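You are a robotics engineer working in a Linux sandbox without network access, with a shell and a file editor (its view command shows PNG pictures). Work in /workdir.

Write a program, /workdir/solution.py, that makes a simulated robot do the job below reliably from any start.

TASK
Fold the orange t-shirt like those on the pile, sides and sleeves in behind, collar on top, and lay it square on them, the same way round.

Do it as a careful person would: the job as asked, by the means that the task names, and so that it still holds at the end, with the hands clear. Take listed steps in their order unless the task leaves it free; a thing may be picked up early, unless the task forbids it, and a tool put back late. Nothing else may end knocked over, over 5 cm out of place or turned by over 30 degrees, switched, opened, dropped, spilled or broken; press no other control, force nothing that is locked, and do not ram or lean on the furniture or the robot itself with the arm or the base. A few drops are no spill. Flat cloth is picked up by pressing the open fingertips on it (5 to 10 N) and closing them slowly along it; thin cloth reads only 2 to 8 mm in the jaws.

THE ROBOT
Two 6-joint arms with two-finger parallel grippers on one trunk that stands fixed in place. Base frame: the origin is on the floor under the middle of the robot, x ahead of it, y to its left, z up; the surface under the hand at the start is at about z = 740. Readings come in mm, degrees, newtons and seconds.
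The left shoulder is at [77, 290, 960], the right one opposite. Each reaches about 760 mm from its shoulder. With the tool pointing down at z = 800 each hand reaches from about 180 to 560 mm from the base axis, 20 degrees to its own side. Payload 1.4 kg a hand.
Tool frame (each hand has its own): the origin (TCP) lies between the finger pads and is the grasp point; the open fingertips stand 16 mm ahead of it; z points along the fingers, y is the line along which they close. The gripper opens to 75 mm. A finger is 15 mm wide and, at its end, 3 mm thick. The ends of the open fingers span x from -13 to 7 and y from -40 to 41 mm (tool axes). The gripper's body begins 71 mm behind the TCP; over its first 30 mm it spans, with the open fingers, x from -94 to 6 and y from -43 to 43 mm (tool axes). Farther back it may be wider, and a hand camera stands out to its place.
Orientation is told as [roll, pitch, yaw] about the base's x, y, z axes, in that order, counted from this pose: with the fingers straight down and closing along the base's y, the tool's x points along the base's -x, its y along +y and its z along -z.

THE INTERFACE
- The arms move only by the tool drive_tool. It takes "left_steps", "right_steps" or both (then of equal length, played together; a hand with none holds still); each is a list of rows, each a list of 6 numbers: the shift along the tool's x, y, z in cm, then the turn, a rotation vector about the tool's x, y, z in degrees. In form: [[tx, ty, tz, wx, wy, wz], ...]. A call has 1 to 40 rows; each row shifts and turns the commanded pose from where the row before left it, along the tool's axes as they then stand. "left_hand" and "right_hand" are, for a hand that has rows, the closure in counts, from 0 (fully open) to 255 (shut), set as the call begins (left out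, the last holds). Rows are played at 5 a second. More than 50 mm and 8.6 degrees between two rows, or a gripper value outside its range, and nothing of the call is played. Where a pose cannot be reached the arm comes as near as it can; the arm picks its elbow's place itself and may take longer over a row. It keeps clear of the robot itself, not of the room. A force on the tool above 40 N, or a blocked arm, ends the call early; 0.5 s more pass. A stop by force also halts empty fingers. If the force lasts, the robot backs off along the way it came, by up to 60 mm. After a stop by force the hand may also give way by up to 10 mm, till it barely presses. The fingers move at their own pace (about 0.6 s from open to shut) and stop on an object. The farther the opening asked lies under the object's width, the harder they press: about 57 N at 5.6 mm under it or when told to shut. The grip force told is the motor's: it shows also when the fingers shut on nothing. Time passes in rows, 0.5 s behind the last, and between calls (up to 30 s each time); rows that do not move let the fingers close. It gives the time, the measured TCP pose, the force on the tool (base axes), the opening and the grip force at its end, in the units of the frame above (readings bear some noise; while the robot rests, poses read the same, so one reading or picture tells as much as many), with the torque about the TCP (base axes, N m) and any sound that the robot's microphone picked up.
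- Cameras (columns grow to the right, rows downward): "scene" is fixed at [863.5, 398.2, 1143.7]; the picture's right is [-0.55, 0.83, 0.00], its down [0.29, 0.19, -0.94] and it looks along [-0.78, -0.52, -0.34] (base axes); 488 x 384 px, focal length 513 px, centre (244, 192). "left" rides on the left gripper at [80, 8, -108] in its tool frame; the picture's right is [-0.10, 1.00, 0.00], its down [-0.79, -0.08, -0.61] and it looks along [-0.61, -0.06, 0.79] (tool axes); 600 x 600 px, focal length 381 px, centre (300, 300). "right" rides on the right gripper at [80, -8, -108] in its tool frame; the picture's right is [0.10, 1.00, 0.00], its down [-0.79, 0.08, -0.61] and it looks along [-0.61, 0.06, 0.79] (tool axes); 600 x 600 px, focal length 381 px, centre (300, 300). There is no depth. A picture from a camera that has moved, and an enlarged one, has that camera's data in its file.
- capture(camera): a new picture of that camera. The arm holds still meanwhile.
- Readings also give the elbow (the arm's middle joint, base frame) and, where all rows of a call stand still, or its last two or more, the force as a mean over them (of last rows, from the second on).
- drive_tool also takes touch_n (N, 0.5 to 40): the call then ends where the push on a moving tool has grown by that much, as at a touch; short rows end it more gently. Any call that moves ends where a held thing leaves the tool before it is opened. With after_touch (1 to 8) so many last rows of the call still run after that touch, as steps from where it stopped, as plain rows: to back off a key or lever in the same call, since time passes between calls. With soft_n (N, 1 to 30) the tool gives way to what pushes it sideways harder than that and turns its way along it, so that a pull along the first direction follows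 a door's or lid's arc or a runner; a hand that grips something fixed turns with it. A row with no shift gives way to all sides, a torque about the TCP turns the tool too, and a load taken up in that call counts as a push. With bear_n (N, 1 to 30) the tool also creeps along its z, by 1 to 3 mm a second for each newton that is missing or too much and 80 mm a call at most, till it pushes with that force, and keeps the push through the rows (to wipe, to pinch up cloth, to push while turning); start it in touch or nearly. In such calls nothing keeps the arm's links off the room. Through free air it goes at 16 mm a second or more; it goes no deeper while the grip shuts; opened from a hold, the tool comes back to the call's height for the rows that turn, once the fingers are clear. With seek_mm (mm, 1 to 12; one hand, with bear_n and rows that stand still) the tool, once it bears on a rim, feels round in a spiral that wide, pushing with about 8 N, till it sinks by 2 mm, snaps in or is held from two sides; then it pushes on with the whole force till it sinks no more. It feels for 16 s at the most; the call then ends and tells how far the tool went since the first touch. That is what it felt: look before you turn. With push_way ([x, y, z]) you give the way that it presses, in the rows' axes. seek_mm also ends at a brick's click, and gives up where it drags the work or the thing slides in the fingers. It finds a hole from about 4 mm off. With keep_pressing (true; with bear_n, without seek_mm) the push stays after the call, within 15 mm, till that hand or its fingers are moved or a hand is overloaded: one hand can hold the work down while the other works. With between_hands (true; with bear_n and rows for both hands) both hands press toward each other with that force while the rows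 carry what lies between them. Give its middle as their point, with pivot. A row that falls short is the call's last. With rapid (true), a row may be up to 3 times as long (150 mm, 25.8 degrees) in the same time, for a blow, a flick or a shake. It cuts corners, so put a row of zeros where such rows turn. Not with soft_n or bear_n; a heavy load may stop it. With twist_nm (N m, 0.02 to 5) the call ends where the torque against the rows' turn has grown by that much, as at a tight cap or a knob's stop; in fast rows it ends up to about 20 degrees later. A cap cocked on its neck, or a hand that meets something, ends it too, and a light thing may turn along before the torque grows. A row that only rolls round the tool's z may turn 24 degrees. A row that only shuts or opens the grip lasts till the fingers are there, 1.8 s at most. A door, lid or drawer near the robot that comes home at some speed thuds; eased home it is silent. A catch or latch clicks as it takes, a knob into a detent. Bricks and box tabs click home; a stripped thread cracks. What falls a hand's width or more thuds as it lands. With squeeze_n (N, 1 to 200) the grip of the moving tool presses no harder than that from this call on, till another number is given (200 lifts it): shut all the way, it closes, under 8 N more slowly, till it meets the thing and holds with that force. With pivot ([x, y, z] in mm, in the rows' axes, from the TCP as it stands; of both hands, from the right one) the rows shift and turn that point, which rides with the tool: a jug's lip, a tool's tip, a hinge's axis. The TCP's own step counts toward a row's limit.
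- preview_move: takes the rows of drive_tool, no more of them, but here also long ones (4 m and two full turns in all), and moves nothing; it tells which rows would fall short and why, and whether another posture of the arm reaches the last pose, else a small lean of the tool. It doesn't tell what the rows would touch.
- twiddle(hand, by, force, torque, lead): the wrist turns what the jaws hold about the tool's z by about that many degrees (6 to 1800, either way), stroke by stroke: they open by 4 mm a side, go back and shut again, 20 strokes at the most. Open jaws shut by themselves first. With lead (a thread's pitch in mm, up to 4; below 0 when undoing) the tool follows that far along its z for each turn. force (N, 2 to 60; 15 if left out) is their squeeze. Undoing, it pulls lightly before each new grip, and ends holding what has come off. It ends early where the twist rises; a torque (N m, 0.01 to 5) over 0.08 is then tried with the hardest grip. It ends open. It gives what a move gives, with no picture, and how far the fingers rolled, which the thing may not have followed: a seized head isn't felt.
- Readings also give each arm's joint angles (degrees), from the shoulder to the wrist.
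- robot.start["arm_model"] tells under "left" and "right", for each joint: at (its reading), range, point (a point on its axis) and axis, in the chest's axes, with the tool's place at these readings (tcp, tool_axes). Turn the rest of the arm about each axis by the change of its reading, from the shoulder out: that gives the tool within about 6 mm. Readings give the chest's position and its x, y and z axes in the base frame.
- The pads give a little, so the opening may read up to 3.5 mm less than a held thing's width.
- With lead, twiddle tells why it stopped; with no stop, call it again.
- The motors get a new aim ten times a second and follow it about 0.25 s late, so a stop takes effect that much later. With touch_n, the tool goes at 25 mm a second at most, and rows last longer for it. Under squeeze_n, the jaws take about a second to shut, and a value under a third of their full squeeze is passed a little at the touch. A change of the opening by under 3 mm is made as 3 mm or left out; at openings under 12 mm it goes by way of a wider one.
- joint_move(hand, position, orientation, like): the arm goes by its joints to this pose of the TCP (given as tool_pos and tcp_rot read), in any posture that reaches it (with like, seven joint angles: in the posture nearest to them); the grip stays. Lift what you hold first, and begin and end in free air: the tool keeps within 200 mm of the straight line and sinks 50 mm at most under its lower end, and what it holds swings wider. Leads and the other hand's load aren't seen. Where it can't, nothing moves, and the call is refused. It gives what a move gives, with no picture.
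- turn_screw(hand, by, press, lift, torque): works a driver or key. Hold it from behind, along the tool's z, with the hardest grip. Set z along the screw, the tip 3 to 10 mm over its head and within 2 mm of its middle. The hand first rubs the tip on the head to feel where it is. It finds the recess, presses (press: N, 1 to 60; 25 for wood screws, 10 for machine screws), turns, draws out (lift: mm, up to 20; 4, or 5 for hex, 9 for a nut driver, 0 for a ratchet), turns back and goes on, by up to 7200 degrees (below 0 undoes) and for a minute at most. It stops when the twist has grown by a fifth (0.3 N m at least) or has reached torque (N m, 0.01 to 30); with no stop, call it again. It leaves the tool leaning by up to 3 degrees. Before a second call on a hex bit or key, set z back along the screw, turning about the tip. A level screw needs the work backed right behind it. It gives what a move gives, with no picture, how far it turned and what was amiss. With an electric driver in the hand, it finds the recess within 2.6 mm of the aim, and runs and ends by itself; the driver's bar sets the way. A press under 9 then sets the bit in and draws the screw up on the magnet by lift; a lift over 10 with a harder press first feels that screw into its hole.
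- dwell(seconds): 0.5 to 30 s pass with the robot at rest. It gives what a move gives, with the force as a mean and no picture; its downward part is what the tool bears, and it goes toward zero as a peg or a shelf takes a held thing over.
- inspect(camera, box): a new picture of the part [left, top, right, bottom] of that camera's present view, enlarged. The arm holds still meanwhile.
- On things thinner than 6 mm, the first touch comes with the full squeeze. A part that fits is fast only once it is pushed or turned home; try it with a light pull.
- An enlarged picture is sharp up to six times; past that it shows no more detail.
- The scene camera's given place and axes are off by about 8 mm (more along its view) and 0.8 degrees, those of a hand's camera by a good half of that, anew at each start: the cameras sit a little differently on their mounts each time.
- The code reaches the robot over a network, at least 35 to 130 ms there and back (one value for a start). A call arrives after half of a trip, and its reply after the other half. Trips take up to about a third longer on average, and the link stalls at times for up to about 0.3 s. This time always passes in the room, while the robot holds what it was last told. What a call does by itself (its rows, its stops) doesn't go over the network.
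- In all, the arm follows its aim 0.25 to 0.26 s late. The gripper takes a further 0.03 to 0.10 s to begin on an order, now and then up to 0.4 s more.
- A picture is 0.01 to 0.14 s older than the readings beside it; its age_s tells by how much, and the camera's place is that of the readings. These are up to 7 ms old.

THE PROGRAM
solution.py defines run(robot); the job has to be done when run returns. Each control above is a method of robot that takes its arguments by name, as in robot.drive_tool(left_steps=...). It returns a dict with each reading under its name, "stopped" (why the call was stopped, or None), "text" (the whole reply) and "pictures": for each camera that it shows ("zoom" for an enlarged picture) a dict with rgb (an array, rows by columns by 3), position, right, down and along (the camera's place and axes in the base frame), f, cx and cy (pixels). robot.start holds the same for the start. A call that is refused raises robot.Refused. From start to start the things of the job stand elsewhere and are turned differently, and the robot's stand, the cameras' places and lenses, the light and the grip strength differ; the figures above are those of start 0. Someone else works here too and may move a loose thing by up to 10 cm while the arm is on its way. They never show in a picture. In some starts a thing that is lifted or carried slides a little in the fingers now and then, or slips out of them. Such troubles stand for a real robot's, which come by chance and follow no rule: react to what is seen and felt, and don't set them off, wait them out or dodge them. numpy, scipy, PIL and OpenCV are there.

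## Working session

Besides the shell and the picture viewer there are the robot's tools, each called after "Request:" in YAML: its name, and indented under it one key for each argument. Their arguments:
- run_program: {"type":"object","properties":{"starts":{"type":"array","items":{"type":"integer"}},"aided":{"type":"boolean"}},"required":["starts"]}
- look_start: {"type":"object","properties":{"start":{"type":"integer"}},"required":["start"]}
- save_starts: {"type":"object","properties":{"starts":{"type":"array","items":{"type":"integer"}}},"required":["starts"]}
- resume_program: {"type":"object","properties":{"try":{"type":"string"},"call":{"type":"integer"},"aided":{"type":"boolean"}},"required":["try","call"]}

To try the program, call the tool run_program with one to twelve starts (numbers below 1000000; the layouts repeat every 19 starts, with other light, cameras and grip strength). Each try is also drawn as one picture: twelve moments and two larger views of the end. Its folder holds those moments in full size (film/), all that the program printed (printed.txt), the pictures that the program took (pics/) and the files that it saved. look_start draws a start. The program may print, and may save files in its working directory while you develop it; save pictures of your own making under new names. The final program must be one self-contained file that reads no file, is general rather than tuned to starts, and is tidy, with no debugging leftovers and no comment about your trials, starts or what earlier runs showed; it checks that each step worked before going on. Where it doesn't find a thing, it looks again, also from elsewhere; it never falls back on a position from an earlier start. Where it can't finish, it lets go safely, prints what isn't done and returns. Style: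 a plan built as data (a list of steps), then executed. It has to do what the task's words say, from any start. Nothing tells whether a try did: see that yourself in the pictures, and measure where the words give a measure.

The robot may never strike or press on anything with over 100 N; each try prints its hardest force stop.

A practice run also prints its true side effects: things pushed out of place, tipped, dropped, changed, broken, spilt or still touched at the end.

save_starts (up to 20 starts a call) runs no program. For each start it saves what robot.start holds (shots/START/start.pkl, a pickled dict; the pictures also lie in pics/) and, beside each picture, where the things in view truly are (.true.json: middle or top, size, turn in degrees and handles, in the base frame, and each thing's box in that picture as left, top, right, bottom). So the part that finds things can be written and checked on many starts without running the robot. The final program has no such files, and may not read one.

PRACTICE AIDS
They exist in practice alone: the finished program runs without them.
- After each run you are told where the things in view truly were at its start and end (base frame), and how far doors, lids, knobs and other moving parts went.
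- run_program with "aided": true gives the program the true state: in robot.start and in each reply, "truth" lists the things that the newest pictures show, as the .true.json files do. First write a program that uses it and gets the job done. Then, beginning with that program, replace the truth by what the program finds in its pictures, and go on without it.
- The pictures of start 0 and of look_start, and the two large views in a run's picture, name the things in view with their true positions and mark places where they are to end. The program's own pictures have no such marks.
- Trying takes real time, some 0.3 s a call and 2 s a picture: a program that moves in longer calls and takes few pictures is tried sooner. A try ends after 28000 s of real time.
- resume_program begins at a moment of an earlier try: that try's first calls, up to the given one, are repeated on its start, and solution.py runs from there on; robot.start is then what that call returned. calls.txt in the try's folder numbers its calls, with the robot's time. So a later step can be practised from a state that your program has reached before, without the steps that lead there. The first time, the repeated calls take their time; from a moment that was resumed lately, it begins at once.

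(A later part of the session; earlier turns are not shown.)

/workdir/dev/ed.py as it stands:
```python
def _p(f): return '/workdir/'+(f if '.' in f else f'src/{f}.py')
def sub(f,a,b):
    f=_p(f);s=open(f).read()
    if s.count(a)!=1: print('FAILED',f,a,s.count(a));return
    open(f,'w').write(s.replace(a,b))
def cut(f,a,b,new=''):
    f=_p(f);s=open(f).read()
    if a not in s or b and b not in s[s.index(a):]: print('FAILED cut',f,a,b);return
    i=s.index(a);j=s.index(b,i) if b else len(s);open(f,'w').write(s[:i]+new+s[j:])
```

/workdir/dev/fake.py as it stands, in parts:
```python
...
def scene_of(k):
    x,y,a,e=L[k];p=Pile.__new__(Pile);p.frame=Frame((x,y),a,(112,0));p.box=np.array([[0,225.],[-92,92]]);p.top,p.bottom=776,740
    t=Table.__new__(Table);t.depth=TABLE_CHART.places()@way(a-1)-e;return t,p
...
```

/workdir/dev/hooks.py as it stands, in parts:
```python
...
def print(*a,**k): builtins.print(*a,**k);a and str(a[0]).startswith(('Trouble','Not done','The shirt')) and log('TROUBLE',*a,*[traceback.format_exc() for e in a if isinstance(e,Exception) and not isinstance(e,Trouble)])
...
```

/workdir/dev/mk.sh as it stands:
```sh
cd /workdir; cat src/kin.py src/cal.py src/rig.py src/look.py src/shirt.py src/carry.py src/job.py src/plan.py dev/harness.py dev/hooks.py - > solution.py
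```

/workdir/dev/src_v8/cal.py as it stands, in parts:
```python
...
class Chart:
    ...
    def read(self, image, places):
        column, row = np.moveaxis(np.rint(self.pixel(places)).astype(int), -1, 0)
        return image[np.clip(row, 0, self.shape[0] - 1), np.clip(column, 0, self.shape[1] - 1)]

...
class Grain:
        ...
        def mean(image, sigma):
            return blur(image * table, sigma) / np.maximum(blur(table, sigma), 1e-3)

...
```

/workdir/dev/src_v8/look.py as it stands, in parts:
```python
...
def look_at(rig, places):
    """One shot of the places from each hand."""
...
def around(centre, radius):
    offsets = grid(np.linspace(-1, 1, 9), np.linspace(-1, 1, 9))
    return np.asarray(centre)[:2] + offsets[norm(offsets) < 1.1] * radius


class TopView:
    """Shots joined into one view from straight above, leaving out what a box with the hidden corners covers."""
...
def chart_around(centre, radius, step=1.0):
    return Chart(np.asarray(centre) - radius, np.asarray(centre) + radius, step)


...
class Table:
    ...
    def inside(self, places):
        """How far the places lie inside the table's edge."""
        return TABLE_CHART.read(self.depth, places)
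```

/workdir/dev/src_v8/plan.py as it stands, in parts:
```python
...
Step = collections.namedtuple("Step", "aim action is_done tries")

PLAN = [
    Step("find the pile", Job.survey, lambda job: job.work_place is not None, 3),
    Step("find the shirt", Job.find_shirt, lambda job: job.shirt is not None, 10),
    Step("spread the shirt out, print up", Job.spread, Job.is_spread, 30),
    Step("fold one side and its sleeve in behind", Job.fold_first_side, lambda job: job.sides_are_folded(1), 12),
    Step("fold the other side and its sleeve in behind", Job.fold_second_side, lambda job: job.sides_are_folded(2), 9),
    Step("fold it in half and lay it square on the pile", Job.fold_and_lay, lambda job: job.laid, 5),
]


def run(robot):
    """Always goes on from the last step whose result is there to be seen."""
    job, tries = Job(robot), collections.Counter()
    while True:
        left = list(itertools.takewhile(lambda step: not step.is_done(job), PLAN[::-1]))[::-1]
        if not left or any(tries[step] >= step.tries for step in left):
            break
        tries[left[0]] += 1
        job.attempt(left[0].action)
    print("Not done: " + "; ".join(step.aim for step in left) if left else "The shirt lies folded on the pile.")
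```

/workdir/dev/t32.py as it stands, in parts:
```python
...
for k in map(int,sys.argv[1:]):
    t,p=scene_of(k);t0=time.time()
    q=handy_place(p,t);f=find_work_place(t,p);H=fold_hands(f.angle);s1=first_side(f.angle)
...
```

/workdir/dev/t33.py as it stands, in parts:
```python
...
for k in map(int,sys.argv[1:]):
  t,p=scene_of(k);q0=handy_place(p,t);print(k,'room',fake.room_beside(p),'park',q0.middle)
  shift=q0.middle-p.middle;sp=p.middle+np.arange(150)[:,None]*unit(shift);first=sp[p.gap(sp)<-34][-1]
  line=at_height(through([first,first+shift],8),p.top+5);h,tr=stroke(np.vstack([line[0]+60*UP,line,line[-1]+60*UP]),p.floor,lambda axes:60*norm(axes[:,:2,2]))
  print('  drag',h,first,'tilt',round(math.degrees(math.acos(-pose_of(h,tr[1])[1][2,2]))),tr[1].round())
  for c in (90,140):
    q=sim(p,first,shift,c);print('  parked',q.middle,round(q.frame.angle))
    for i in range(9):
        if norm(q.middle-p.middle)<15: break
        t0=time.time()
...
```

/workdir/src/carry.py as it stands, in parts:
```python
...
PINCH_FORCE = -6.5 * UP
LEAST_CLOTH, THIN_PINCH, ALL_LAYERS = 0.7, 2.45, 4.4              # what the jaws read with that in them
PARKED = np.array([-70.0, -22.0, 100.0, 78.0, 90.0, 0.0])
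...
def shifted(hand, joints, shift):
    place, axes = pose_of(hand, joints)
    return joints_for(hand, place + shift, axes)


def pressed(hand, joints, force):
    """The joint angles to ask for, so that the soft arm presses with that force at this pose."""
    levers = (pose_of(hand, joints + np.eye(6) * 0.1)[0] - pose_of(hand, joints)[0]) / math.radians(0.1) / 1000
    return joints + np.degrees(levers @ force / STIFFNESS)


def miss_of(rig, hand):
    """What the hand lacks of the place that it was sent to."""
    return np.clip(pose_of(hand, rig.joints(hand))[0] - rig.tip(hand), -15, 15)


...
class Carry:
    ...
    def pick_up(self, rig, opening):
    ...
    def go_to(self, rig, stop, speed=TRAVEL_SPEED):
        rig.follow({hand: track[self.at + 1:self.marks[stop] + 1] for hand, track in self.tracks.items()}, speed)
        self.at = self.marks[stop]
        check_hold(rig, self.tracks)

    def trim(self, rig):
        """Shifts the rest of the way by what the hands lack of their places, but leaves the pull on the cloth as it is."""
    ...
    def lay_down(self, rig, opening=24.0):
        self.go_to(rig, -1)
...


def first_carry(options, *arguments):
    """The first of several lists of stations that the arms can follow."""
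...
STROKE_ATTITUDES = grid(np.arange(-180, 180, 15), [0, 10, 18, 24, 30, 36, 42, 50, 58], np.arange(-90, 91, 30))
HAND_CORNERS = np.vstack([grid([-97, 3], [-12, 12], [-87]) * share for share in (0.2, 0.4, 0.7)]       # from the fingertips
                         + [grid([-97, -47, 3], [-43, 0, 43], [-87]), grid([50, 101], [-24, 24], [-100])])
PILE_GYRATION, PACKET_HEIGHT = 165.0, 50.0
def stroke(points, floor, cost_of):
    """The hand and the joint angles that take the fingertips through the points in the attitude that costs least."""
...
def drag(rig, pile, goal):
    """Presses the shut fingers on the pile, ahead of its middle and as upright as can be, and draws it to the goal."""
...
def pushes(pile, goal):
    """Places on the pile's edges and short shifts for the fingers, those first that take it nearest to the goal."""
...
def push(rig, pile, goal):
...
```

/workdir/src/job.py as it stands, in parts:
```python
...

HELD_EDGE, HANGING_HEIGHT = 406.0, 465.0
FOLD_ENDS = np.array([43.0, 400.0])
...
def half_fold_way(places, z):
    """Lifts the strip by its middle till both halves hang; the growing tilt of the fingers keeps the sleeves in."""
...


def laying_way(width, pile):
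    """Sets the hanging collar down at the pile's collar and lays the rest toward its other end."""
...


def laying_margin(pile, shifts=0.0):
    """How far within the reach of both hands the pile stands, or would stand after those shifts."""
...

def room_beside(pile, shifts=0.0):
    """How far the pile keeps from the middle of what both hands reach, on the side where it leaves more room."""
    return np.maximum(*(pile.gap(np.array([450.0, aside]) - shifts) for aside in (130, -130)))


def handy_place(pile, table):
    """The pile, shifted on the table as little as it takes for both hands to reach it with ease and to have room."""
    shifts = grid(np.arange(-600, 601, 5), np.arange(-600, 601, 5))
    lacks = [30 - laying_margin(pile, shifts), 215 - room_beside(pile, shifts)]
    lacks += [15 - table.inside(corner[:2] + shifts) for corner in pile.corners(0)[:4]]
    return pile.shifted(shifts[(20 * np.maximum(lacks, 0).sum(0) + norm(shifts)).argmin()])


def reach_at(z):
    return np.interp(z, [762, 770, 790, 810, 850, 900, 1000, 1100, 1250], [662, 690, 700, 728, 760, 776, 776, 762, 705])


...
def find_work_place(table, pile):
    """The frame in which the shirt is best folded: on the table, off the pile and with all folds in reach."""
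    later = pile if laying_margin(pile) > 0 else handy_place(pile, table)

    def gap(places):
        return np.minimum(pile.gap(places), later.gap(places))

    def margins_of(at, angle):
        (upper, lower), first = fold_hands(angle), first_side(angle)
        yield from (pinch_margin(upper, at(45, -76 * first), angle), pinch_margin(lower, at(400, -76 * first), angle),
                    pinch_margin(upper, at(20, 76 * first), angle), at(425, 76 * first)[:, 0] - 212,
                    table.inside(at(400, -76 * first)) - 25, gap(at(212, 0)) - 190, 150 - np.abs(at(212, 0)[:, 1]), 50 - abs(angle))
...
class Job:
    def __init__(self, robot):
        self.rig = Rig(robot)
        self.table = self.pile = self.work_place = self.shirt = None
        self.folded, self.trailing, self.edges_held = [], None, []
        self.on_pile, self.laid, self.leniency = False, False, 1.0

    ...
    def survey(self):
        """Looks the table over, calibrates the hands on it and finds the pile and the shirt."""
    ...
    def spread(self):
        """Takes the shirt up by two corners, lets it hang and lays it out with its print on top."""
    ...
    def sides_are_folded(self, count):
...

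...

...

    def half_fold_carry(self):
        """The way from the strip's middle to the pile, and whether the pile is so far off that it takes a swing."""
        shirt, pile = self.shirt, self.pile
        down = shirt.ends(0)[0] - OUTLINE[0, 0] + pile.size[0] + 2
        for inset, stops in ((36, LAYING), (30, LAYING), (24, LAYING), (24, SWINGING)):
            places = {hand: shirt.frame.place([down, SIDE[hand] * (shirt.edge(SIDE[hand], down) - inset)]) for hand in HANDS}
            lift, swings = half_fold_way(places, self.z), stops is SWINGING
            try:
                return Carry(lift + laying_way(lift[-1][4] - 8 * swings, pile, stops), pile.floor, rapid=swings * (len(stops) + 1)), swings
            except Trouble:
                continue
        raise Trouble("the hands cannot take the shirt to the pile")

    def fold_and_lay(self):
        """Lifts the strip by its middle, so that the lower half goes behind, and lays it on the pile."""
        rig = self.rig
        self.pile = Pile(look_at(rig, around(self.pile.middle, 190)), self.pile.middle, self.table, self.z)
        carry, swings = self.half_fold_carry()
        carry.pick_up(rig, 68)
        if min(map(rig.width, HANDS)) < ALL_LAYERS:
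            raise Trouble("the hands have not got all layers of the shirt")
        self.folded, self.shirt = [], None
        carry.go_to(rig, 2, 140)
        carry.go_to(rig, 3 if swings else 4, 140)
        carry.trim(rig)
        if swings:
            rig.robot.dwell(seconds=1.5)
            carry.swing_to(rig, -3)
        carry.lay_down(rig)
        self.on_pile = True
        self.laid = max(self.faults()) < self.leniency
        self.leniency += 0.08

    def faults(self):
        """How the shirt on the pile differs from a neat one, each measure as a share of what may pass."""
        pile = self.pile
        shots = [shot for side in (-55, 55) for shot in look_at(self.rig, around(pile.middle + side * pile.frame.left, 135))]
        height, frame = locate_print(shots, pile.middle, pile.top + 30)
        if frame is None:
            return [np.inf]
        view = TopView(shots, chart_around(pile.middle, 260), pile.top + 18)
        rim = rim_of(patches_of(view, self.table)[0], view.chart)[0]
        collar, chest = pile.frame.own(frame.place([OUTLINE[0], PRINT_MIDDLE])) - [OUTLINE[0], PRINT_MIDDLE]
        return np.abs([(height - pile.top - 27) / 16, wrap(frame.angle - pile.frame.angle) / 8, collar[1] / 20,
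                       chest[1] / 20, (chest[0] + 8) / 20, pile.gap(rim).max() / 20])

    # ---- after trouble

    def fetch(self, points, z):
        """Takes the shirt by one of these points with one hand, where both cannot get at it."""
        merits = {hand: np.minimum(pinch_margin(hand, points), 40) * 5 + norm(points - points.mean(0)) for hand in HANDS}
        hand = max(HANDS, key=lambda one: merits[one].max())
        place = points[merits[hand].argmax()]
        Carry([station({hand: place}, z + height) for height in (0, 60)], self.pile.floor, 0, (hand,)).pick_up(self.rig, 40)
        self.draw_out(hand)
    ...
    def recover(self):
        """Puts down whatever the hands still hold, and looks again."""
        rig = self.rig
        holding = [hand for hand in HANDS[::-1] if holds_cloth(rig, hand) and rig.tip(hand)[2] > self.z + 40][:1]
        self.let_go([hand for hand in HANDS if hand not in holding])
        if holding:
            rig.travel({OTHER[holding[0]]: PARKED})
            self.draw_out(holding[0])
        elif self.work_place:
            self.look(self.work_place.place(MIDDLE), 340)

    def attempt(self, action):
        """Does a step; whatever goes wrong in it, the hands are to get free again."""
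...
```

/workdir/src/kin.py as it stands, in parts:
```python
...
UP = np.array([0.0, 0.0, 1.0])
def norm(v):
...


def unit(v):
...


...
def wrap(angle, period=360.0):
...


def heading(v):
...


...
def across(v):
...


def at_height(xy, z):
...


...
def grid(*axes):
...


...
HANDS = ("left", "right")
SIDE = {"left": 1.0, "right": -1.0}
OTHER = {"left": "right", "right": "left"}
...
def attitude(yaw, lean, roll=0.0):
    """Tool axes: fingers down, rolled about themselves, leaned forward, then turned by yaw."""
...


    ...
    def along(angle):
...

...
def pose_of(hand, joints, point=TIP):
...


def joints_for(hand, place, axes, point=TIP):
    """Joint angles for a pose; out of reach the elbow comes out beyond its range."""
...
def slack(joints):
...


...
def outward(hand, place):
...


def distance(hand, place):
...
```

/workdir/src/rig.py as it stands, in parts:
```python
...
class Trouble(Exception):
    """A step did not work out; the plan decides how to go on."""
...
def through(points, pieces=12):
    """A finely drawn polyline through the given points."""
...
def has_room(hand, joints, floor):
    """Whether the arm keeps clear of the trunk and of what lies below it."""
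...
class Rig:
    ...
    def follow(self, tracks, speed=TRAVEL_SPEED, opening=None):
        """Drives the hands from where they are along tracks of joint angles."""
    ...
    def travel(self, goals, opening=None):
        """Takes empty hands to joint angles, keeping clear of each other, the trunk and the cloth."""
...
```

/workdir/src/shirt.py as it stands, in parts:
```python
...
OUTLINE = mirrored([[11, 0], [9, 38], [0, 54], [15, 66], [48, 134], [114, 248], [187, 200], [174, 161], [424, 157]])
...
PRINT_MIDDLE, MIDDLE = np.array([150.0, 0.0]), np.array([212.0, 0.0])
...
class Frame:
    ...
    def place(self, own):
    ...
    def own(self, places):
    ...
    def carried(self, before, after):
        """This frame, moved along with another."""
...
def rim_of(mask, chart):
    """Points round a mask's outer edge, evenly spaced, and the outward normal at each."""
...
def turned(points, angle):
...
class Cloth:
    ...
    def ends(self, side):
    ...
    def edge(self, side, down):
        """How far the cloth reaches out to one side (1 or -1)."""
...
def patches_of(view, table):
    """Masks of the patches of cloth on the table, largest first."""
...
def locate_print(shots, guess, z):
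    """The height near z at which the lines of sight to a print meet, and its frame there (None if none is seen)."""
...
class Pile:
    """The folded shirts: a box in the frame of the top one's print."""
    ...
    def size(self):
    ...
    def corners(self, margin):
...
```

```bash
cd /workdir; wc -l src/*.py; sed -n '/sliding the pile/,$p' src/carry.py; grep -n 'LAYING\|SWINGING\|swing\|rapid' src/*.py
```

```text
  283 src/cal.py
  234 src/carry.py
  502 src/job.py
  182 src/kin.py
  105 src/look.py
   25 src/plan.py
  254 src/rig.py
  214 src/shirt.py
 1799 total
# ---------------------------------------------------------------- sliding the pile

STROKE_ATTITUDES = grid(np.arange(-180, 180, 15), [0, 10, 18, 24, 30, 36, 42, 50, 58], np.arange(-90, 91, 30))
HAND_CORNERS = np.vstack([grid([-97, 3], [-12, 12], [-87]) * share for share in (0.2, 0.4, 0.7)]       # from the fingertips
                         + [grid([-97, -47, 3], [-43, 0, 43], [-87]), grid([50, 101], [-24, 24], [-100])])
PILE_GYRATION, PACKET_HEIGHT = 165.0, 50.0


def stroke(points, floor, cost_of):
    """The hand and the joint angles that take the fingertips through the points in the attitude that costs least."""
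    found = []
    for hand in HANDS:
        axes = attitude(*(STROKE_ATTITUDES + [outward(hand, points.mean(0)), 0, 0]).T)
        joints, costs = joints_for(hand, points[:, None], axes), cost_of(axes)
        fits = np.flatnonzero(np.isfinite(costs) & (slack(joints) > 4.0).all(0))
        found += [(costs[k] + 60 / slack(joints[:, k]).min(), hand, joints[:, k])
                  for k in fits[has_room(hand, joints[:, fits], floor).all(0)]]
    if not found:
        raise Trouble("no hand can slide the pile that way")
    return min(found, key=lambda one: one[0])[1:]


def drag(rig, pile, goal):
    """Presses the shut fingers on the pile, ahead of its middle and as upright as can be, and draws it to the goal."""
    shift = goal.middle - pile.middle
    spots = pile.middle + np.arange(150)[:, None] * unit(shift)
    first = spots[pile.gap(spots) < -34][-1]
    line = at_height(through([first, first + shift + 6 * unit(shift)], 8), pile.top + 5)
    hand, track = stroke(np.vstack([line[0] + 60 * UP, line, line[-1] + 60 * UP]), pile.floor,
                         lambda axes: 60 * norm(axes[:, :2, 2]))
    rig.travel({hand: track[0], OTHER[hand]: PARKED}, 0.0)
    rig.follow({hand: [track[1], pressed(hand, track[1], PINCH_FORCE)]}, 100)
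    rig.follow({hand: [pressed(hand, joints, PINCH_FORCE + at_height(4 * unit(shift), 0)) for joints in track[1:-1]]}, 50)
    rig.follow({hand: track[-2:]})


def pushes(pile, goal):
    """Places on the pile's edges and short shifts for the fingers, those first that take it nearest to the goal."""
    lack, found = goal.middle - pile.middle, []
    for axis, sign in itertools.product((0, 1), (1, -1)):
        onward = sign * pile.frame.axes[axis]
        length = min(lack @ onward, 80)
        for offset in np.linspace(-1, 1, 13) * (pile.size[1 - axis] / 2 - 22) if length > 8 else ():
            skew = wrap(goal.frame.angle - pile.frame.angle) + math.degrees(offset * length / PILE_GYRATION ** 2)
            found.append((math.hypot(norm(lack - length * onward), 4 * skew),
                          pile.middle - onward * pile.size[axis] / 2 + offset * across(onward), length * onward))
    return [one[1:] for one in sorted(found, key=lambda one: one[0])]


def pushing_stroke(pile, goal):
    """The best push that a hand can make so low, and leaning so far off, that it touches only the lowest shirt."""
    for first, shift in pushes(pile, goal):
        def overhang(axes):
            corners = at_height(first, pile.bottom) + HAND_CORNERS @ axes.transpose(0, 2, 1)
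            depth = np.minimum(-pile.gap(corners), pile.top + PACKET_HEIGHT - corners[..., 2]).max(1)
            return np.where(depth < 0, np.maximum(depth, -8), np.inf)

        back = -30 * unit(shift)
        line = at_height(through([first + back, first + shift], 4), pile.bottom + 6)
        way_out = at_height([first + shift + back] * 2, pile.bottom + np.array([16, 110]))
        with contextlib.suppress(Trouble):
            return stroke(np.vstack([line[0] + 104 * UP, line, way_out]), lambda _: pile.bottom, overhang)
    raise Trouble("no hand can push the pile back")


def push(rig, pile, goal):
    hand, track = pushing_stroke(pile, goal)
    rig.travel({hand: track[0], OTHER[hand]: PARKED}, 0.0)
    rig.follow({hand: [shifted(hand, track[1], height * UP) for height in (55, 8)]}, 120)
    rig.follow({hand: shifted(hand, track[1:-2], miss_of(rig, hand))}, 50)
    rig.follow({hand: track[-2:]}, 120)

src/job.py:411:        """The way from the strip's middle to the pile, and whether the pile is so far off that it takes a swing."""
src/job.py:414:        for inset, stops in ((36, LAYING), (30, LAYING), (24, LAYING), (24, SWINGING)):
src/job.py:416:            lift, swings = half_fold_way(places, self.z), stops is SWINGING
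src/job.py:418:                return Carry(lift + laying_way(lift[-1][4] - 8 * swings, pile, stops), pile.floor, rapid=swings * (len(stops) + 1)), swings
src/job.py:427:        carry, swings = self.half_fold_carry()
src/job.py:433:        carry.go_to(rig, 3 if swings else 4, 140)
src/job.py:435:        if swings:
src/job.py:437:            carry.swing_to(rig, -3)
src/kin.py:111:    swing = side * (q[4] - math.pi / 2)
src/kin.py:112:    z = np.cos(swing) * along(pitch) + np.sin(swing) * np.cross(UP, out)
src/kin.py:130:    swing = np.arcsin(np.clip(dot(z, np.cross(UP, out)), -1, 1))
src/kin.py:138:                                math.pi / 2 + side * swing, -side * roll], -1))
```

```bash
cd /workdir; cat > dev/t34.py <<'E'
from fake import *
t,p=scene_of(15);q=p.shifted(np.array([55,-200.]));h='right'
A=grid(np.arange(-180,180,10),[0,10,18,24,30,36,42,50,58],np.arange(-180,180,15))
for sh in (0,100,190):
  q=p.shifted(np.array([55,-200.])*(1-sh/207))
  for down in (112,160,190,203,212):
    first=q.frame.place([down,-92]);d=q.frame.left
    pts=at_height([first-20*d,first+50*d],746)
    axes=attitude(*(A+[outward(h,first),0,0]).T);j=joints_for(h,pts[:,None],axes);f=np.flatnonzero((slack(j)>3).all(0));f=f[has_room(h,j[:,f],lambda _:740).all(0)]
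    c=at_height(first,740)+HAND_CORNERS@axes[f].transpose(0,2,1);D=np.minimum(-q.gap(c),826-c[...,2]);k=D.max(1).argmin()
    print(sh,down,round(distance(h,first)),len(f),A[f[k]],round(D[k].max(),1),HAND_CORNERS[D[k].argmax()],j[0,f[k]].round())
E
cd dev; python3 t34.py
```

```text
0 112 689 44 [30. 50. 45.] 31.5 [-38.8   4.8 -34.8] [  8.  85.  29.  22.  64. -69.]
0 160 650 177 [ 30.  50. -30.] 14.7 [  3.  43. -87.] [ 1. 85. 27. 25. 61.  2.]
0 190 626 315 [ 40.  50. -30.] 3.6 [  1.2   4.8 -34.8] [-2. 83. 29. 31. 54. -8.]
0 203 616 377 [ 40.  50. -75.] 0.8 [  0.6   2.4 -17.4] [-6. 85. 31. 29. 52. 34.]
0 212 609 430 [ 40.  50. -30.] 0.1 [  0.6   2.4 -17.4] [-4. 75. 47. 22. 53. -8.]
100 112 692 44 [30. 50. 45.] 29.8 [-38.8   4.8 -34.8] [ 16.  85.  29.  22.  64. -69.]
100 160 649 200 [ 30.  50. -75.] 2.0 [  2.1   8.4 -60.9] [ 7. 86. 29. 23. 59. 45.]
100 190 622 357 [ 40.  50. -45.] -0.5 [  0.6   2.4 -17.4] [ 6. 83. 30. 30. 53.  6.]
100 203 611 437 [ 40.  50. -75.] -1.1 [  0.6   2.4 -17.4] [ 3. 81. 39. 25. 52. 33.]
100 212 603 494 [ 40.  42. -90.] -1.3 [  0.6   2.4 -17.4] [ 3. 83. 31. 37. 57. 45.]
190 112 706 14 [20. 50. 60.] 35.4 [-38.8   4.8 -34.8] [ 26.  83.  35.  14.  73. -75.]
190 160 660 153 [ 20.  50. -75.] 3.6 [  2.1   8.4 -60.9] [16. 79. 45. 10. 67. 54.]
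190 190 632 306 [ 30.  42. -90.] -1.1 [  0.6   2.4 -17.4] [14. 83. 33. 31. 63. 56.]
190 203 620 383 [ 40.  50. -75.] -2.9 [  0.6   2.4 -17.4] [12. 85. 31. 29. 52. 34.]
190 212 612 451 [ 40.  50. -75.] -2.8 [  0.6   2.4 -17.4] [11. 80. 40. 25. 52. 33.]
```

```bash
cd /workdir; cat > /tmp/e.py <<'E'
exec(open('dev/ed.py').read())
cut('carry','def drag(','    line = at_height(through([first, first + shift + 6','''def drag(rig, pile, shift):
    """Presses the shut fingers on the pile, ahead of its middle and as upright as can be, and draws it along."""
    spots = pile.frame.place(grid(*(np.linspace(low + 36, high - 36, 9) for low, high in pile.box)))
    beyond = np.maximum(np.minimum(*(distance(hand, spots) for hand in HANDS)) - 630, 0)
    first = spots[(spots @ unit(shift) - 0.5 * np.abs((spots - pile.middle) @ across(unit(shift))) - 3 * beyond).argmax()]
''')
cut('carry','def pushes(','def pushing_stroke','''def pushes(pile, goal):
    """Places on the pile's edges and short shifts for the fingers, those first that take it nearest to the goal."""
    lack, found = goal.middle - pile.middle, []
    for axis, sign in itertools.product((0, 1), (1, -1)):
        inward = sign * pile.frame.axes[axis]
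        onward = turned(inward, np.clip(wrap(heading(lack) - heading(inward)), -12, 12))
        shift = onward * min(lack @ onward, 85)
        for offset in np.linspace(-1, 1, 13) * (pile.size[1 - axis] / 2 - 22) if lack @ inward > 8 else ():
            lever = offset * across(inward) - inward * pile.size[axis] / 2
            skew = wrap(goal.frame.angle - pile.frame.angle) - math.degrees(across(lever) @ shift / PILE_GYRATION ** 2)
            found.append((math.hypot(norm(lack - shift), 4 * skew), pile.middle + lever, shift))
    return [one[1:] for one in sorted(found, key=lambda one: one[0])]


''')
sub('carry','np.where(depth < 0,','np.where(depth < 4,')
sub('carry','''    rig.follow({hand: track[-2:]}, 120)
''','''    rig.follow({hand: track[-2:]}, 120)
    first, last = pose_of(hand, track[[0, -1]])[0]
    return (last - first)[:2]
''')
sub('carry','''def push(rig, pile, goal):
''','''def push(rig, pile, goal):
    """Pushes the pile a part of its way to the goal, and tells how far."""
''')
cut('job','def handy_place','def reach_at','''def handy_place(pile, table, taken=()):
    """The pile, shifted as little as it takes for both hands to have room and to reach it, off the places taken."""
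    shifts = grid(np.arange(-600, 601, 5), np.arange(-600, 601, 5))
    lacks = [30 - laying_margin(pile, shifts), 200 - room_beside(pile, shifts)]
    lacks += [15 - table.inside(corner[:2] + shifts) for corner in pile.corners(0)[:4]]
    lacks += [20 - pile.gap(place - shifts) for place in taken]
    return pile.shifted(shifts[(20 * np.maximum(lacks, 0).sum(0) + norm(shifts)).argmin()])


''')
sub('job','self.table = self.pile = self.work_place = self.shirt = None','self.table = self.pile = self.pile_as_found = self.work_place = self.shirt = self.strip = None')
cut('job','    def half_fold_carry','    # ---- after trouble','''    def half_fold_carry(self):
        shirt, pile = self.shirt, self.pile
        down = shirt.ends(0)[0] - OUTLINE[0, 0] + pile.size[0] + 2

        def way_from(inset):
            places = {hand: shirt.frame.place([down, SIDE[hand] * (shirt.edge(SIDE[hand], down) - inset)]) for hand in HANDS}
            lift = half_fold_way(places, self.z)
            return lift + laying_way(lift[-1][4], pile)

        return first_carry(map(way_from, (36, 30, 24)), pile.floor)

    def fold_and_lay(self):
        """Lifts the strip by its middle, so that the lower half goes behind, and lays it on the pile."""
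        rig = self.rig
        self.measure_pile(self.pile.middle)
        try:
            carry = self.half_fold_carry()
        except Trouble:
            return self.draw_pile() if laying_margin(self.pile) < 20 else self.spread()
        carry.pick_up(rig, 68)
        if min(map(rig.width, HANDS)) < ALL_LAYERS:
            raise Trouble("the hands have not got all layers of the shirt")
        self.folded, self.strip, self.shirt = [], self.shirt, None
        carry.go_to(rig, 2, 140)
        carry.go_to(rig, 4, 140)
        carry.trim(rig)
        carry.lay_down(rig)
        self.on_pile = True
        self.inspect()

    def faults(self):
        """How the shirt on the pile differs from a neat one, each measure as a share of what may pass."""
        pile = self.pile
        shots = [shot for side in (-55, 55) for shot in look_at(self.rig, around(pile.middle + side * pile.frame.left, 135))]
        height, print_frame = locate_print(shots, pile.middle, pile.top + 30)
        if print_frame is None:
            return [np.inf]
        frame = self.strip.frame.carried(self.strip.print_frame, print_frame)
        view = TopView(shots, chart_around(pile.middle, 260), pile.top + 18)
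        rim = rim_of(patches_of(view, self.table)[0], view.chart)[0]
        collar, chest = pile.frame.own(frame.place([OUTLINE[0], PRINT_MIDDLE])) - [OUTLINE[0], PRINT_MIDDLE]
        return np.abs([(height - pile.top - 27) / 16, wrap(frame.angle - pile.frame.angle) / 8, collar[1] / 20,
                       chest[1] / 20, (chest[0] + 8) / 20, pile.gap(rim).max() / 20])

    def inspect(self):
        self.laid = max(self.faults()) < self.leniency
        if not self.laid:
            self.leniency += 0.08

    # ---- a pile that is in the way or out of reach

    def measure_pile(self, *guesses):
        for guess in guesses:
            with contextlib.suppress(Trouble):
                self.pile = Pile(look_at(self.rig, around(guess, 190)), guess, self.table, self.z)
                return
        self.survey()

    def has_room(self):
        return self.shirt is not None and room_beside(self.pile) > 150

    def pile_is_in_reach(self):
        return self.sides_are_folded(2) and laying_margin(self.pile) > (15 if self.pile_as_found else 0)

    def pile_is_in_place(self):
        return not self.pile_as_found or norm(self.pile.middle - self.pile_as_found.middle) < 22

    def draw_pile(self):
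        self.measure_pile(self.pile.middle)
        pile, goal = self.pile, handy_place(self.pile, self.table, self.shirt.rim[::8])
        self.pile_as_found = self.pile_as_found or pile.shifted(0.0)
        try:
            drag(self.rig, pile, goal.middle - pile.middle)
        finally:
            self.measure_pile(goal.middle, (goal.middle + pile.middle) / 2, pile.middle)

    def top_print(self):
        shots = look_at(self.rig, around(self.pile.middle, 160))
        return locate_print(shots, self.pile.middle, self.pile.top + 30 * self.on_pile)[1]

    def push_pile_back(self):
        pile, before = self.pile, self.top_print()
        self.pile = pile.shifted(push(self.rig, pile, self.pile_as_found))
        after = self.top_print()
        if before and after:
            self.pile.frame = pile.frame.carried(before, after)
        if self.laid and self.pile_is_in_place():
            self.leniency += 0.3
            self.inspect()

''')
sub('job','        elif self.work_place:\n','        elif self.work_place and not self.on_pile:\n')
sub('job','    def has_room(self):','    def has_free_table(self):')
cut('plan','PLAN = [',None,'''PLAN = [
    Step("find the pile", Job.survey, lambda job: job.work_place is not None, 3),
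    Step("find the shirt", Job.find_shirt, lambda job: job.shirt is not None, 12),
    Step("draw the pile aside, if it is in the way", Job.draw_pile, Job.has_free_table, 5),
    Step("spread the shirt out, print up", Job.spread, Job.is_spread, 36),
    Step("fold one side and its sleeve in behind", Job.fold_first_side, lambda job: job.sides_are_folded(1), 14),
    Step("fold the other side and its sleeve in behind", Job.fold_second_side, lambda job: job.sides_are_folded(2), 11),
    Step("draw the pile nearer, if both hands cannot reach it", Job.draw_pile, Job.pile_is_in_reach, 8),
    Step("fold the shirt in half and lay it square on the pile", Job.fold_and_lay, lambda job: job.laid, 8),
    Step("leave the pile where it stood", Job.push_pile_back, lambda job: job.laid and job.pile_is_in_place(), 20),
]
TIDYING = [Step("leave the pile where it stood", Job.push_pile_back, Job.pile_is_in_place, 10)]


def execute(plan, job):
    """Always goes on from the last step whose result is there to be seen; gives the steps that are left undone."""
    tries = collections.Counter()
    while True:
        left = list(itertools.takewhile(lambda step: not step.is_done(job), plan[::-1]))[::-1]
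        if not left or any(tries[step] >= step.tries for step in left):
            return left
        tries[left[0]] += 1
        job.attempt(left[0].action)


def run(robot):
    job = Job(robot)
    left = execute(PLAN, job)[:-1] + execute(TIDYING, job)
    print("Not done: " + "; ".join(step.aim for step in left) if left else "The shirt lies folded on the pile.")
''')
E
python3 /tmp/e.py; sh dev/mk.sh </dev/null; python3 - <<'E'
s=open('/workdir/dev/t33.py').read()
s=s.replace("sp=p.middle+np.arange(150)[:,None]*unit(shift);first=sp[p.gap(sp)<-34][-1]","spots=p.frame.place(grid(*(np.linspace(low + 36, high - 36, 9) for low, high in p.box)));beyond = np.maximum(np.minimum(*(distance(hand, spots) for hand in HANDS)) - 630, 0);first = spots[(spots @ unit(shift) - 0.5 * np.abs((spots - p.middle) @ across(unit(shift))) - 3 * beyond).argmax()]")
s=s.replace("round(q.frame.angle))\n","round(q.frame.angle),'margin',round(laying_margin(q)),'room',round(room_beside(q)))\n").replace('<15: break','<22: break')
open('/workdir/dev/t33.py','w').write(s)
E
cd dev; python3 t33.py 1 17 15 11; python3 t32.py 15 | cut -c1-260
```

```text
1 room 335.246002115978 park [ 668.7 -104.4]
  drag right [ 695.2 -150.5] tilt 30 [  15.   70.   45.   36.   82. -104.]
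  parked [ 670.1 -123.9] 34 margin 34 room 242
      right [112. -47.] 85 tilt 50 [  1.  46. 116. -32.  84.  55.] -> [-73.  58.] 5 0.0
      right [-0. 92.] 85 tilt 50 [ 37.  68.  65.  -0. 111. -41.] -> [-7.  5.] 5 0.1
  parked [ 670.  -117.4] 38 margin 33 room 238
      right [60. 92.] 85 tilt 50 [ 39.  56.  90.  -4. 125. -24.] -> [-50. -25.] -1 0.0
      right [113.  12.] 55 tilt 50 [ -0.  52. 102. -23.  84.  55.] -> [-5.  7.] 0 0.0
17 room 333.4936205945226 park [ 642.7 -130.4]
  drag right [ 677.4 -166.5] tilt 30 [ 16.  65.  55.  30.  90. -90.]
  parked [ 642.4 -130.7] 46 margin 33 room 228
      right [ 0. 92.] 85 tilt 50 [ 40.  59.  83.  -1. 125. -25.] -> [-15.  15.] 0 0.0
  parked [ 642.5 -130.5] 46 margin 32 room 228
      right [-0. 92.] 85 tilt 50 [ 40.  59.  83.  -1. 125. -25.] -> [-15.  15.] 0 0.0
15 room 36.34223995266447 park [661.7 -72.4]
  drag right [598.8  18.7] tilt 24 [27. 69. 43. 44. 92. 95.]
  parked [636.7 -72.1] 61 margin 50 room 169
      right [113.  58.] 85 tilt 42 [  5.  43. 112. -13.  70.  36.] -> [  67. -141.] -4 0.0
      right [ 91. -92.] 85 tilt 42 [ 2. 72. 56. 14. 71. 68.] -> [ 60. -74.] -20 0.2
      right [ 45. -92.] 85 tilt 50 [10. 77. 47.  9. 69. 41.] -> [ 42. -13.] -39 0.4
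      right [ -0. -92.] 25 tilt 50 [17. 79. 44. 10. 71. 44.] -> [37. 12.] -41 0.3
      left [91. 92.] 16 tilt 42 [-8. 56. 86. 15. 54. 35.] -> [40.  3.] -37 0.1
no hand can push the pile back
  parked [643.8 -71.5] 57 margin 50 room 181
      right [112.  35.] 85 tilt 42 [  4.  46. 107. -10.  70.  37.] -> [  74. -121.] 1 0.0
      right [113. -12.] 66 tilt 50 [ 12.  53. 100. -23.  83.  54.] -> [110. -66.] 0 0.3
no hand can push the pile back
11 room 646.6917534868635 park [ 347.6 -311.7]
  drag right [ 186.5 -536.4] tilt 0 [-53.  19. 128.  33.  90. -59.]
  parked [ 351.8 -315.3] -38 margin 32 room 330
      right [-30.  92.] 85 tilt 18 [ 17.  51.  85.  44. 108.  -0.] -> [143. 210.] -5 0.0
      right [45. 92.] 85 tilt 30 [ 20.  47.  99.  53. 115.  38.] -> [106. 137.] 3 0.0
      right [-15.  92.] 85 tilt 42 [  7.  40. 113.  39. 130.  49.] -> [47. 79.] -4 0.0
      right [45. 92.] 85 tilt 50 [ -1.  44. 116.  56. 128.  80.] -> [11.  6.] 4 0.0
  parked [ 350.5 -314.2] -40 margin 31 room 327
      right [-15.  92.] 85 tilt 18 [ 19.  49.  89.  42. 108.  -0.] -> [147. 200.] 0 0.0
      right [15. 92.] 85 tilt 42 [ 19.  48.  99.  54. 128.  61.] -> [ 98. 131.] 1 0.0
      right [-0. 92.] 85 tilt 36 [  4.  44. 107.  48. 121.  33.] -> [44. 65.] -1 0.0
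      right [30. 92.] 79 tilt 50 [ -6.  44. 114.  56. 129.  78.] -> [ 3. -2.] 1 0.0Traceback (most recent call last):
  File "/workdir/dev/t32.py", line 5, in <module>
    q=handy_place(p,t);f=find_work_place(t,p);H=fold_hands(f.angle);s1=first_side(f.angle)
                         ~~~~~~~~~~~~~~~^^^^^
  File "<string>", line 1418, in find_work_place
fake.Trouble: there is no place where both hands could fold the shirt
```

```bash
cd /workdir; cat > /tmp/e.py <<'E'
exec(open('dev/ed.py').read())
sub('carry','heading(inward)), -12, 12))','heading(inward)), -20, 20))')
sub('carry','''        shift = onward * min(lack @ onward, 85)
''','''        shift = onward * min(lack @ onward, 85)
        turn_by = wrap(goal.frame.angle - pile.frame.angle) * (norm(shift) / norm(lack)) ** 2
''')
sub('carry','skew = wrap(goal.frame.angle - pile.frame.angle) - math','skew = turn_by - math')
sub('job','''    later = pile if laying_margin(pile) > 0 else handy_place(pile, table)
''','''    pile = pile if room_beside(pile) > LEAST_ROOM else handy_place(pile, table)
    later = pile if laying_margin(pile) > 0 else handy_place(pile, table)
''')
sub('job','room_beside(self.pile) > 150','room_beside(self.pile) > LEAST_ROOM')
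sub('job','HELD_EDGE, HANGING_HEIGHT = 406.0, 465.0','HELD_EDGE, HANGING_HEIGHT, LEAST_ROOM = 406.0, 465.0, 150.0')
E
python3 /tmp/e.py; sh dev/mk.sh </dev/null; cd dev; python3 t33.py 1 17 15 11 | cut -c1-120; python3 t32.py 15 | cut -c1-260
```

```text
1 room 335.246002115978 park [ 668.7 -104.4]
  drag right [ 695.2 -150.5] tilt 30 [  15.   70.   45.   36.   82. -104.]
  parked [ 670.1 -123.9] 34 margin 34 room 242
      right [113.   0.] 85 tilt 42 [  6.  42. 115. -19.  86.  55.] -> [-50.  48.] -1 0.0
      right [15. 92.] 69 tilt 50 [ 35.  71.  59.   3. 110. -42.] -> [4. 5.] 3 0.0
  parked [ 670.  -117.4] 38 margin 33 room 238
      right [60. 92.] 85 tilt 50 [ 39.  55.  92.  -5. 125. -25.] -> [-44. -20.] -4 0.0
      right [112.  -0.] 48 tilt 50 [  0.  53.  99. -22.  85.  56.] -> [-4.  5.] 0 0.0
17 room 333.4936205945226 park [ 642.7 -130.4]
  drag right [ 677.4 -166.5] tilt 30 [ 16.  65.  55.  30.  90. -90.]
  parked [ 642.4 -130.7] 46 margin 33 room 228
      right [ 0. 92.] 85 tilt 50 [ 40.  59.  83.  -1. 125. -25.] -> [-15.  15.] 0 0.0
  parked [ 642.5 -130.5] 46 margin 32 room 228
      right [-0. 92.] 85 tilt 50 [ 40.  59.  83.  -1. 125. -25.] -> [-15.  15.] 0 0.0
15 room 36.34223995266447 park [661.7 -72.4]
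  drag right [598.8  18.7] tilt 24 [27. 69. 43. 44. 92. 95.]
  parked [636.7 -72.1] 61 margin 50 room 169
      right [113. -23.] 85 tilt 50 [ -1.  52.  99. -18.  67.  39.] -> [  47. -104.] 10 0.0
      right [112. -12.] 85 tilt 50 [ 12.  53. 101. -23.  82.  53.] -> [ 80. -29.] 2 0.2
no hand can push the pile back
  parked [643.8 -71.5] 57 margin 50 room 181
      right [112. -23.] 85 tilt 50 [ -1.  52. 100. -18.  67.  39.] -> [  57. -104.] 8 0.0
      right [113. -12.] 84 tilt 50 [ 12.  53.  99. -22.  82.  53.] -> [ 88. -28.] 3 0.2
no hand can push the pile back
11 room 646.6917534868635 park [ 347.6 -311.7]
  drag right [ 186.5 -536.4] tilt 0 [-53.  19. 128.  33.  90. -59.]
  parked [ 351.8 -315.3] -38 margin 32 room 330
      right [ 0. 92.] 85 tilt 36 [ 23.  55.  81.  57. 124.  51.] -> [152. 194.] 6 0.0
      right [ 0. 92.] 85 tilt 50 [ 23.  48. 103.  45. 138.  52.] -> [ 99. 128.] 5 0.0
      right [ 0. 92.] 85 tilt 42 [  6.  48. 103.  53. 125.  38.] -> [46. 61.] 5 0.0
      right [-30.  92.] 77 tilt 50 [ -8.  44. 113.  45. 136.  58.] -> [-8. 15.] -6 0.0
  parked [ 350.5 -314.2] -40 margin 31 room 327
      right [-0. 92.] 85 tilt 36 [ 25.  59.  75.  59. 124.  24.] -> [150. 196.] 3 0.0
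      right [-0. 92.] 85 tilt 50 [ 23.  48. 103.  46. 138.  52.] -> [ 97. 130.] 2 0.0
      right [-0. 92.] 85 tilt 42 [  6.  48. 103.  53. 126.  38.] -> [44. 63.] 0 0.0
      right [15. 92.] 77 tilt 50 [ -8.  46. 111.  57. 130.  76.] -> [ 0. -0.] 1 0.0Traceback (most recent call last):
  File "/workdir/dev/t32.py", line 5, in <module>
    q=handy_place(p,t);f=find_work_place(t,p);H=fold_hands(f.angle);s1=first_side(f.angle)
                         ~~~~~~~~~~~~~~~^^^^^
  File "<string>", line 1420, in find_work_place
fake.Trouble: there is no place where both hands could fold the shirt
```

```bash
cd /workdir; cat > /tmp/e.py <<'E'
exec(open('dev/ed.py').read())
cut('carry','def stroke(','def pushes(','''def stroke(points, floor, cost_of):
    """The hand, and its joint angles from above through the points and up again, in the attitude that costs least."""
    found = []
    for hand in HANDS:
        axes = attitude(*(STROKE_ATTITUDES + [outward(hand, points.mean(0)), 0, 0]).T)
        places = np.repeat(np.vstack([points[0], points, points[-1]])[:, None], len(axes), 1)
        places[[0, -1]] += 70 * UP - 40 * axes[..., 2]
        joints, costs = joints_for(hand, places, axes), cost_of(axes)
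        fits = np.flatnonzero(np.isfinite(costs) & (slack(joints) > 3.0).all(0))
        found += [(costs[k] + 60 / slack(joints[:, k]).min(), hand, joints[:, k])
                  for k in fits[has_room(hand, joints[:, fits], floor).all(0)]]
    if not found:
        raise Trouble("no hand can slide the pile that way")
    return min(found, key=lambda one: one[0])[1:]


def drag(rig, pile, shift):
    """Presses the shut fingers on the pile, ahead of its middle and as upright as can be, and draws it along."""
    spots, onward = pile.frame.place(grid(*(np.linspace(low + 36, high - 36, 15) for low, high in pile.box))), unit(shift)
    beyond = np.maximum(np.minimum(*(distance(hand, spots) for hand in HANDS)) - 656, 0)
    first = spots[(spots @ onward - np.abs((spots - pile.middle) @ across(onward)) - 3 * beyond).argmax()]
    hand, track = stroke(at_height(through([first, first + shift + 6 * onward], 8), pile.top + 5), pile.floor,
                         lambda axes: 100 * norm(axes[:, :2, 2]))
    rig.travel({hand: track[0], OTHER[hand]: PARKED}, 0.0)
    rig.follow({hand: [shifted(hand, track[1], 15 * UP), track[1], pressed(hand, track[1], PINCH_FORCE)]}, 100)
    rig.follow({hand: [pressed(hand, joints, PINCH_FORCE + at_height(4 * onward, 0)) for joints in track[1:-1]]}, 50)
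    rig.follow({hand: [shifted(hand, track[-2], 15 * UP), track[-1]]})


''')
sub('carry','np.arange(-180, 180, 15), [0, 10, 18, 24, 30, 36, 42, 50, 58], np.arange(-90, 91, 30))','np.arange(-180, 180, 10), [0, 10, 18, 24, 28, 32, 37, 43, 50], np.arange(-100, 101, 25))')
cut('carry','        back = -30 * unit(shift)','    raise Trouble("no hand can push','''        back = -30 * unit(shift)
        line = np.vstack([through([first + back, first + shift], 4), first + shift + back])
        with contextlib.suppress(Trouble):
            return stroke(at_height(line, pile.bottom + 6), lambda _: pile.bottom, overhang)
''')
cut('carry','    rig.follow({hand: [shifted(hand, track[1], height * UP) for height in (55, 8)]}, 120)','    first, last = pose_of','''    rig.follow({hand: [shifted(hand, track[1], 6 * UP)]}, 120)
    rig.follow({hand: shifted(hand, track[1:-1], miss_of(rig, hand))}, 50)
    rig.follow({hand: track[-1:]})
''')
cut('job','def room_beside','def reach_at','''def work_area(table, pile):
    """The middle of what both hands reach, a little to the side where the table is and the pile is not."""
    spots = np.array([[450.0, 130.0], [450.0, -130.0]])
    return spots[(10 * np.minimum(table.inside(spots), 100) + pile.gap(spots)).argmax()]


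def handy_place(pile, table, taken=(), room=20.0):
    """The pile, shifted as little as it takes for both hands to reach it with ease, and to leave room at the places taken."""
    shifts = grid(np.arange(-600, 601, 5), np.arange(-600, 601, 5))
    lacks = [30 - laying_margin(pile, shifts)] + [room - pile.gap(place - shifts) for place in taken]
    lacks += [15 - table.inside(corner[:2] + shifts) for corner in pile.corners(0)[:4]]
    return pile.shifted(shifts[(20 * np.maximum(lacks, 0).sum(0) + norm(shifts)).argmin()])


def place_aside(pile, table):
    """The pile, shifted if it stands where the shirt is to be spread."""
    middle = work_area(table, pile)
    return pile if pile.gap(middle) > 85 else handy_place(pile, table, [middle], 205)


''')
sub('job','    pile = pile if room_beside(pile) > LEAST_ROOM else handy_place(pile, table)\n','    pile = place_aside(pile, table)\n')
sub('job','HELD_EDGE, HANGING_HEIGHT, LEAST_ROOM = 406.0, 465.0, 150.0','HELD_EDGE, HANGING_HEIGHT = 406.0, 465.0')
sub('job','self.shirt is not None and room_beside(self.pile) > LEAST_ROOM','bool(self.shirt and (self.pile_as_found or place_aside(self.pile, self.table) is self.pile))')
cut('job','    def draw_pile(self):','    def top_print','''    def draw_pile(self, goal):
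        pile = self.pile
        self.pile_as_found = self.pile_as_found or pile.shifted(0.0)
        drag(self.rig, pile, goal.middle - pile.middle)
        self.measure_pile(goal.middle, (goal.middle + pile.middle) / 2, pile.middle)

    def draw_pile_aside(self):
        self.draw_pile(place_aside(self.pile, self.table))
        self.work_place = find_work_place(self.table, self.pile)

    def draw_pile_nearer(self):
        self.measure_pile(self.pile.middle)
        self.draw_pile(handy_place(self.pile, self.table, self.shirt.rim[::8]))

''')
sub('job','return self.draw_pile() if','return self.draw_pile_nearer() if')
sub('plan','Job.draw_pile, Job.has_free_table','Job.draw_pile_aside, Job.has_free_table')
sub('plan','Job.draw_pile, Job.pile_is_in_reach','Job.draw_pile_nearer, Job.pile_is_in_reach')
s=open('/workdir/dev/t33.py').read()
s=s.replace("q0=handy_place(p,t)","q0=place_aside(p,t);q0=handy_place(p,t) if q0 is p else q0").replace('36, 9)','36, 15)').replace('- 630','- 656').replace('0.5 * np.abs','np.abs').replace("np.vstack([line[0]+60*UP,line,line[-1]+60*UP])","line").replace("60*norm","100*norm").replace("round(room_beside","round(fake.room_beside")
open('/workdir/dev/t33.py','w').write(s)
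E
python3 /tmp/e.py; sh dev/mk.sh </dev/null; cd dev; python3 t33.py 1 17 15 11 | cut -c1-120; sed -i 's/t,p=scene_of(k);t0/t,p=scene_of(k);p=place_aside(p,t);t0/' t32.py; python3 t32.py 15 | cut -c1-260
```

```text
1 room 335.246002115978 park [ 668.7 -104.4]
  drag right [ 695.2 -150.5] tilt 28 [ 18.  74.  36.  42.  91. -99.]
  parked [ 670.1 -123.9] 34 margin 34 room 242
      right [113.   0.] 85 tilt 43 [  3.  44. 114. -20.  77.  60.] -> [-50.  48.] -1 0.0
      right [15. 92.] 69 tilt 50 [ 36.  75.  54.   7. 115. -51.] -> [4. 5.] 3 0.1
  parked [ 670.  -117.4] 38 margin 33 room 238
      right [60. 92.] 85 tilt 50 [ 40.  56.  91.  -6. 126. -38.] -> [-44. -20.] -4 0.0
      right [112.  -0.] 48 tilt 50 [  1.  53.  98. -21.  85.  46.] -> [-4.  5.] 0 0.0
17 room 333.4936205945226 park [ 642.7 -130.4]
  drag right [ 677.4 -166.5] tilt 24 [  16.   70.   42.   44.   90. -100.]
  parked [ 642.4 -130.7] 46 margin 33 room 228
      right [ 0. 92.] 85 tilt 50 [ 39.  58.  83.  -0. 124. -15.] -> [-15.  15.] 0 0.0
  parked [ 642.5 -130.5] 46 margin 32 room 228
      right [-0. 92.] 85 tilt 50 [ 39.  58.  83.  -0. 124. -15.] -> [-15.  15.] 0 0.0
15 room 36.34223995266447 park [661.7 -82.4]
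  drag right [629.2  50.2] tilt 32 [ 29.  73.  41.  34.  93. 105.]
  parked [662.6 -82.1] 45 margin 35 room 208
      right [ 75. -92.] 85 tilt 50 [-5. 78. 46. 17. 56. 40.] -> [  37. -118.] -11 0.2
      right [ 30. -92.] 85 tilt 43 [ 8. 82. 30. 30. 68. 25.] -> [ 12. -36.] -12 0.2
      right [112. -70.] 22 tilt 50 [ 26.  47. 110. -26. 105.  63.] -> [ 22. -17.] -11 0.2
      right [ 45. -92.] 28 tilt 50 [15. 82. 38. 14. 66. 54.] -> [11.  1.] -17 0.8
  parked [662.2 -82.2] 45 margin 36 room 208
      right [ 75. -92.] 85 tilt 50 [-5. 78. 45. 18. 56. 40.] -> [  28. -117.] -7 0.2
      right [ 30. -92.] 85 tilt 50 [ 4. 86. 28. 26. 56. 41.] -> [ -1. -37.] -6 0.1
      right [112. -70.] 33 tilt 50 [ 15.  51. 107. -26.  74.  61.] -> [12. -8.] -5 0.3
11 room 646.6917534868635 park [ 347.6 -311.7]
  drag right [ 178.7 -528.8] tilt 0 [-67.  21. 126.  34.  90.  27.]
  parked [ 344.9 -309.8] -47 margin 29 room 316
      right [15. 92.] 85 tilt 28 [ 23.  52.  84.  52. 117.  33.] -> [146. 200.] -4 0.0
      right [30. 92.] 85 tilt 37 [ 22.  50.  97.  51. 123.  22.] -> [101. 128.] -1 0.0
      right [15. 92.] 85 tilt 43 [  7.  39. 115.  44. 129.  68.] -> [50. 60.] 1 0.0
      right [-0. 92.] 78 tilt 50 [ -6.  39. 121.  40. 137.  66.] -> [-2.  2.] -1 0.0
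  parked [ 345.7 -310.4] -46 margin 29 room 317
      left [15. 92.] 85 tilt 50 [43. 76. 51. 15. 56. 40.] -> [147. 198.] -2 0.0
      right [15. 92.] 85 tilt 37 [ 22.  47. 102.  44. 125.  12.] -> [ 96. 130.] -3 0.0
      right [15. 92.] 85 tilt 43 [  8.  39. 116.  44. 129.  68.] -> [45. 62.] -3 0.0
      right [30. 92.] 77 tilt 50 [ -5.  40. 120.  49. 132.  80.] -> [ 3. -2.] -1 0.0
15 margin 36 park [661.7 -82.4] [-0. -0.] work [500 170]@16 6.0 gap 66.0 inside [359.7 441.  -11.5  69.8]
  x2 6 x3 14 41
     away 250 [480 270]@150 26 in 96.0 gap 71.0     away 420 [460 300]@170 11 in -15.0 gap 45.0     away 260 [480 270]@150 26 in 91.0 gap 70.0
     toward 250 [480 250]@-30 18 in 86.0 gap 34.0     toward 420 [480 260]@-20 13 in -8.0 gap -3.0     toward 260 [440 190]@10 12 in -47.0 gap 36.0
     away 250 [480 270]@150 26 in 96.0 gap 71.0     away 420 [460 300]@170 11 in -15.0 gap 45.0     away 260 [480 270]@150 26 in 91.0 gap 70.0
     toward 250 [480 250]@-30 18 in 86.0 gap 34.0     toward 420 [480 260]@-20 13 in -8.0 gap -3.0     toward 260 [440 190]@10 12 in -47.0 gap 36.0
```

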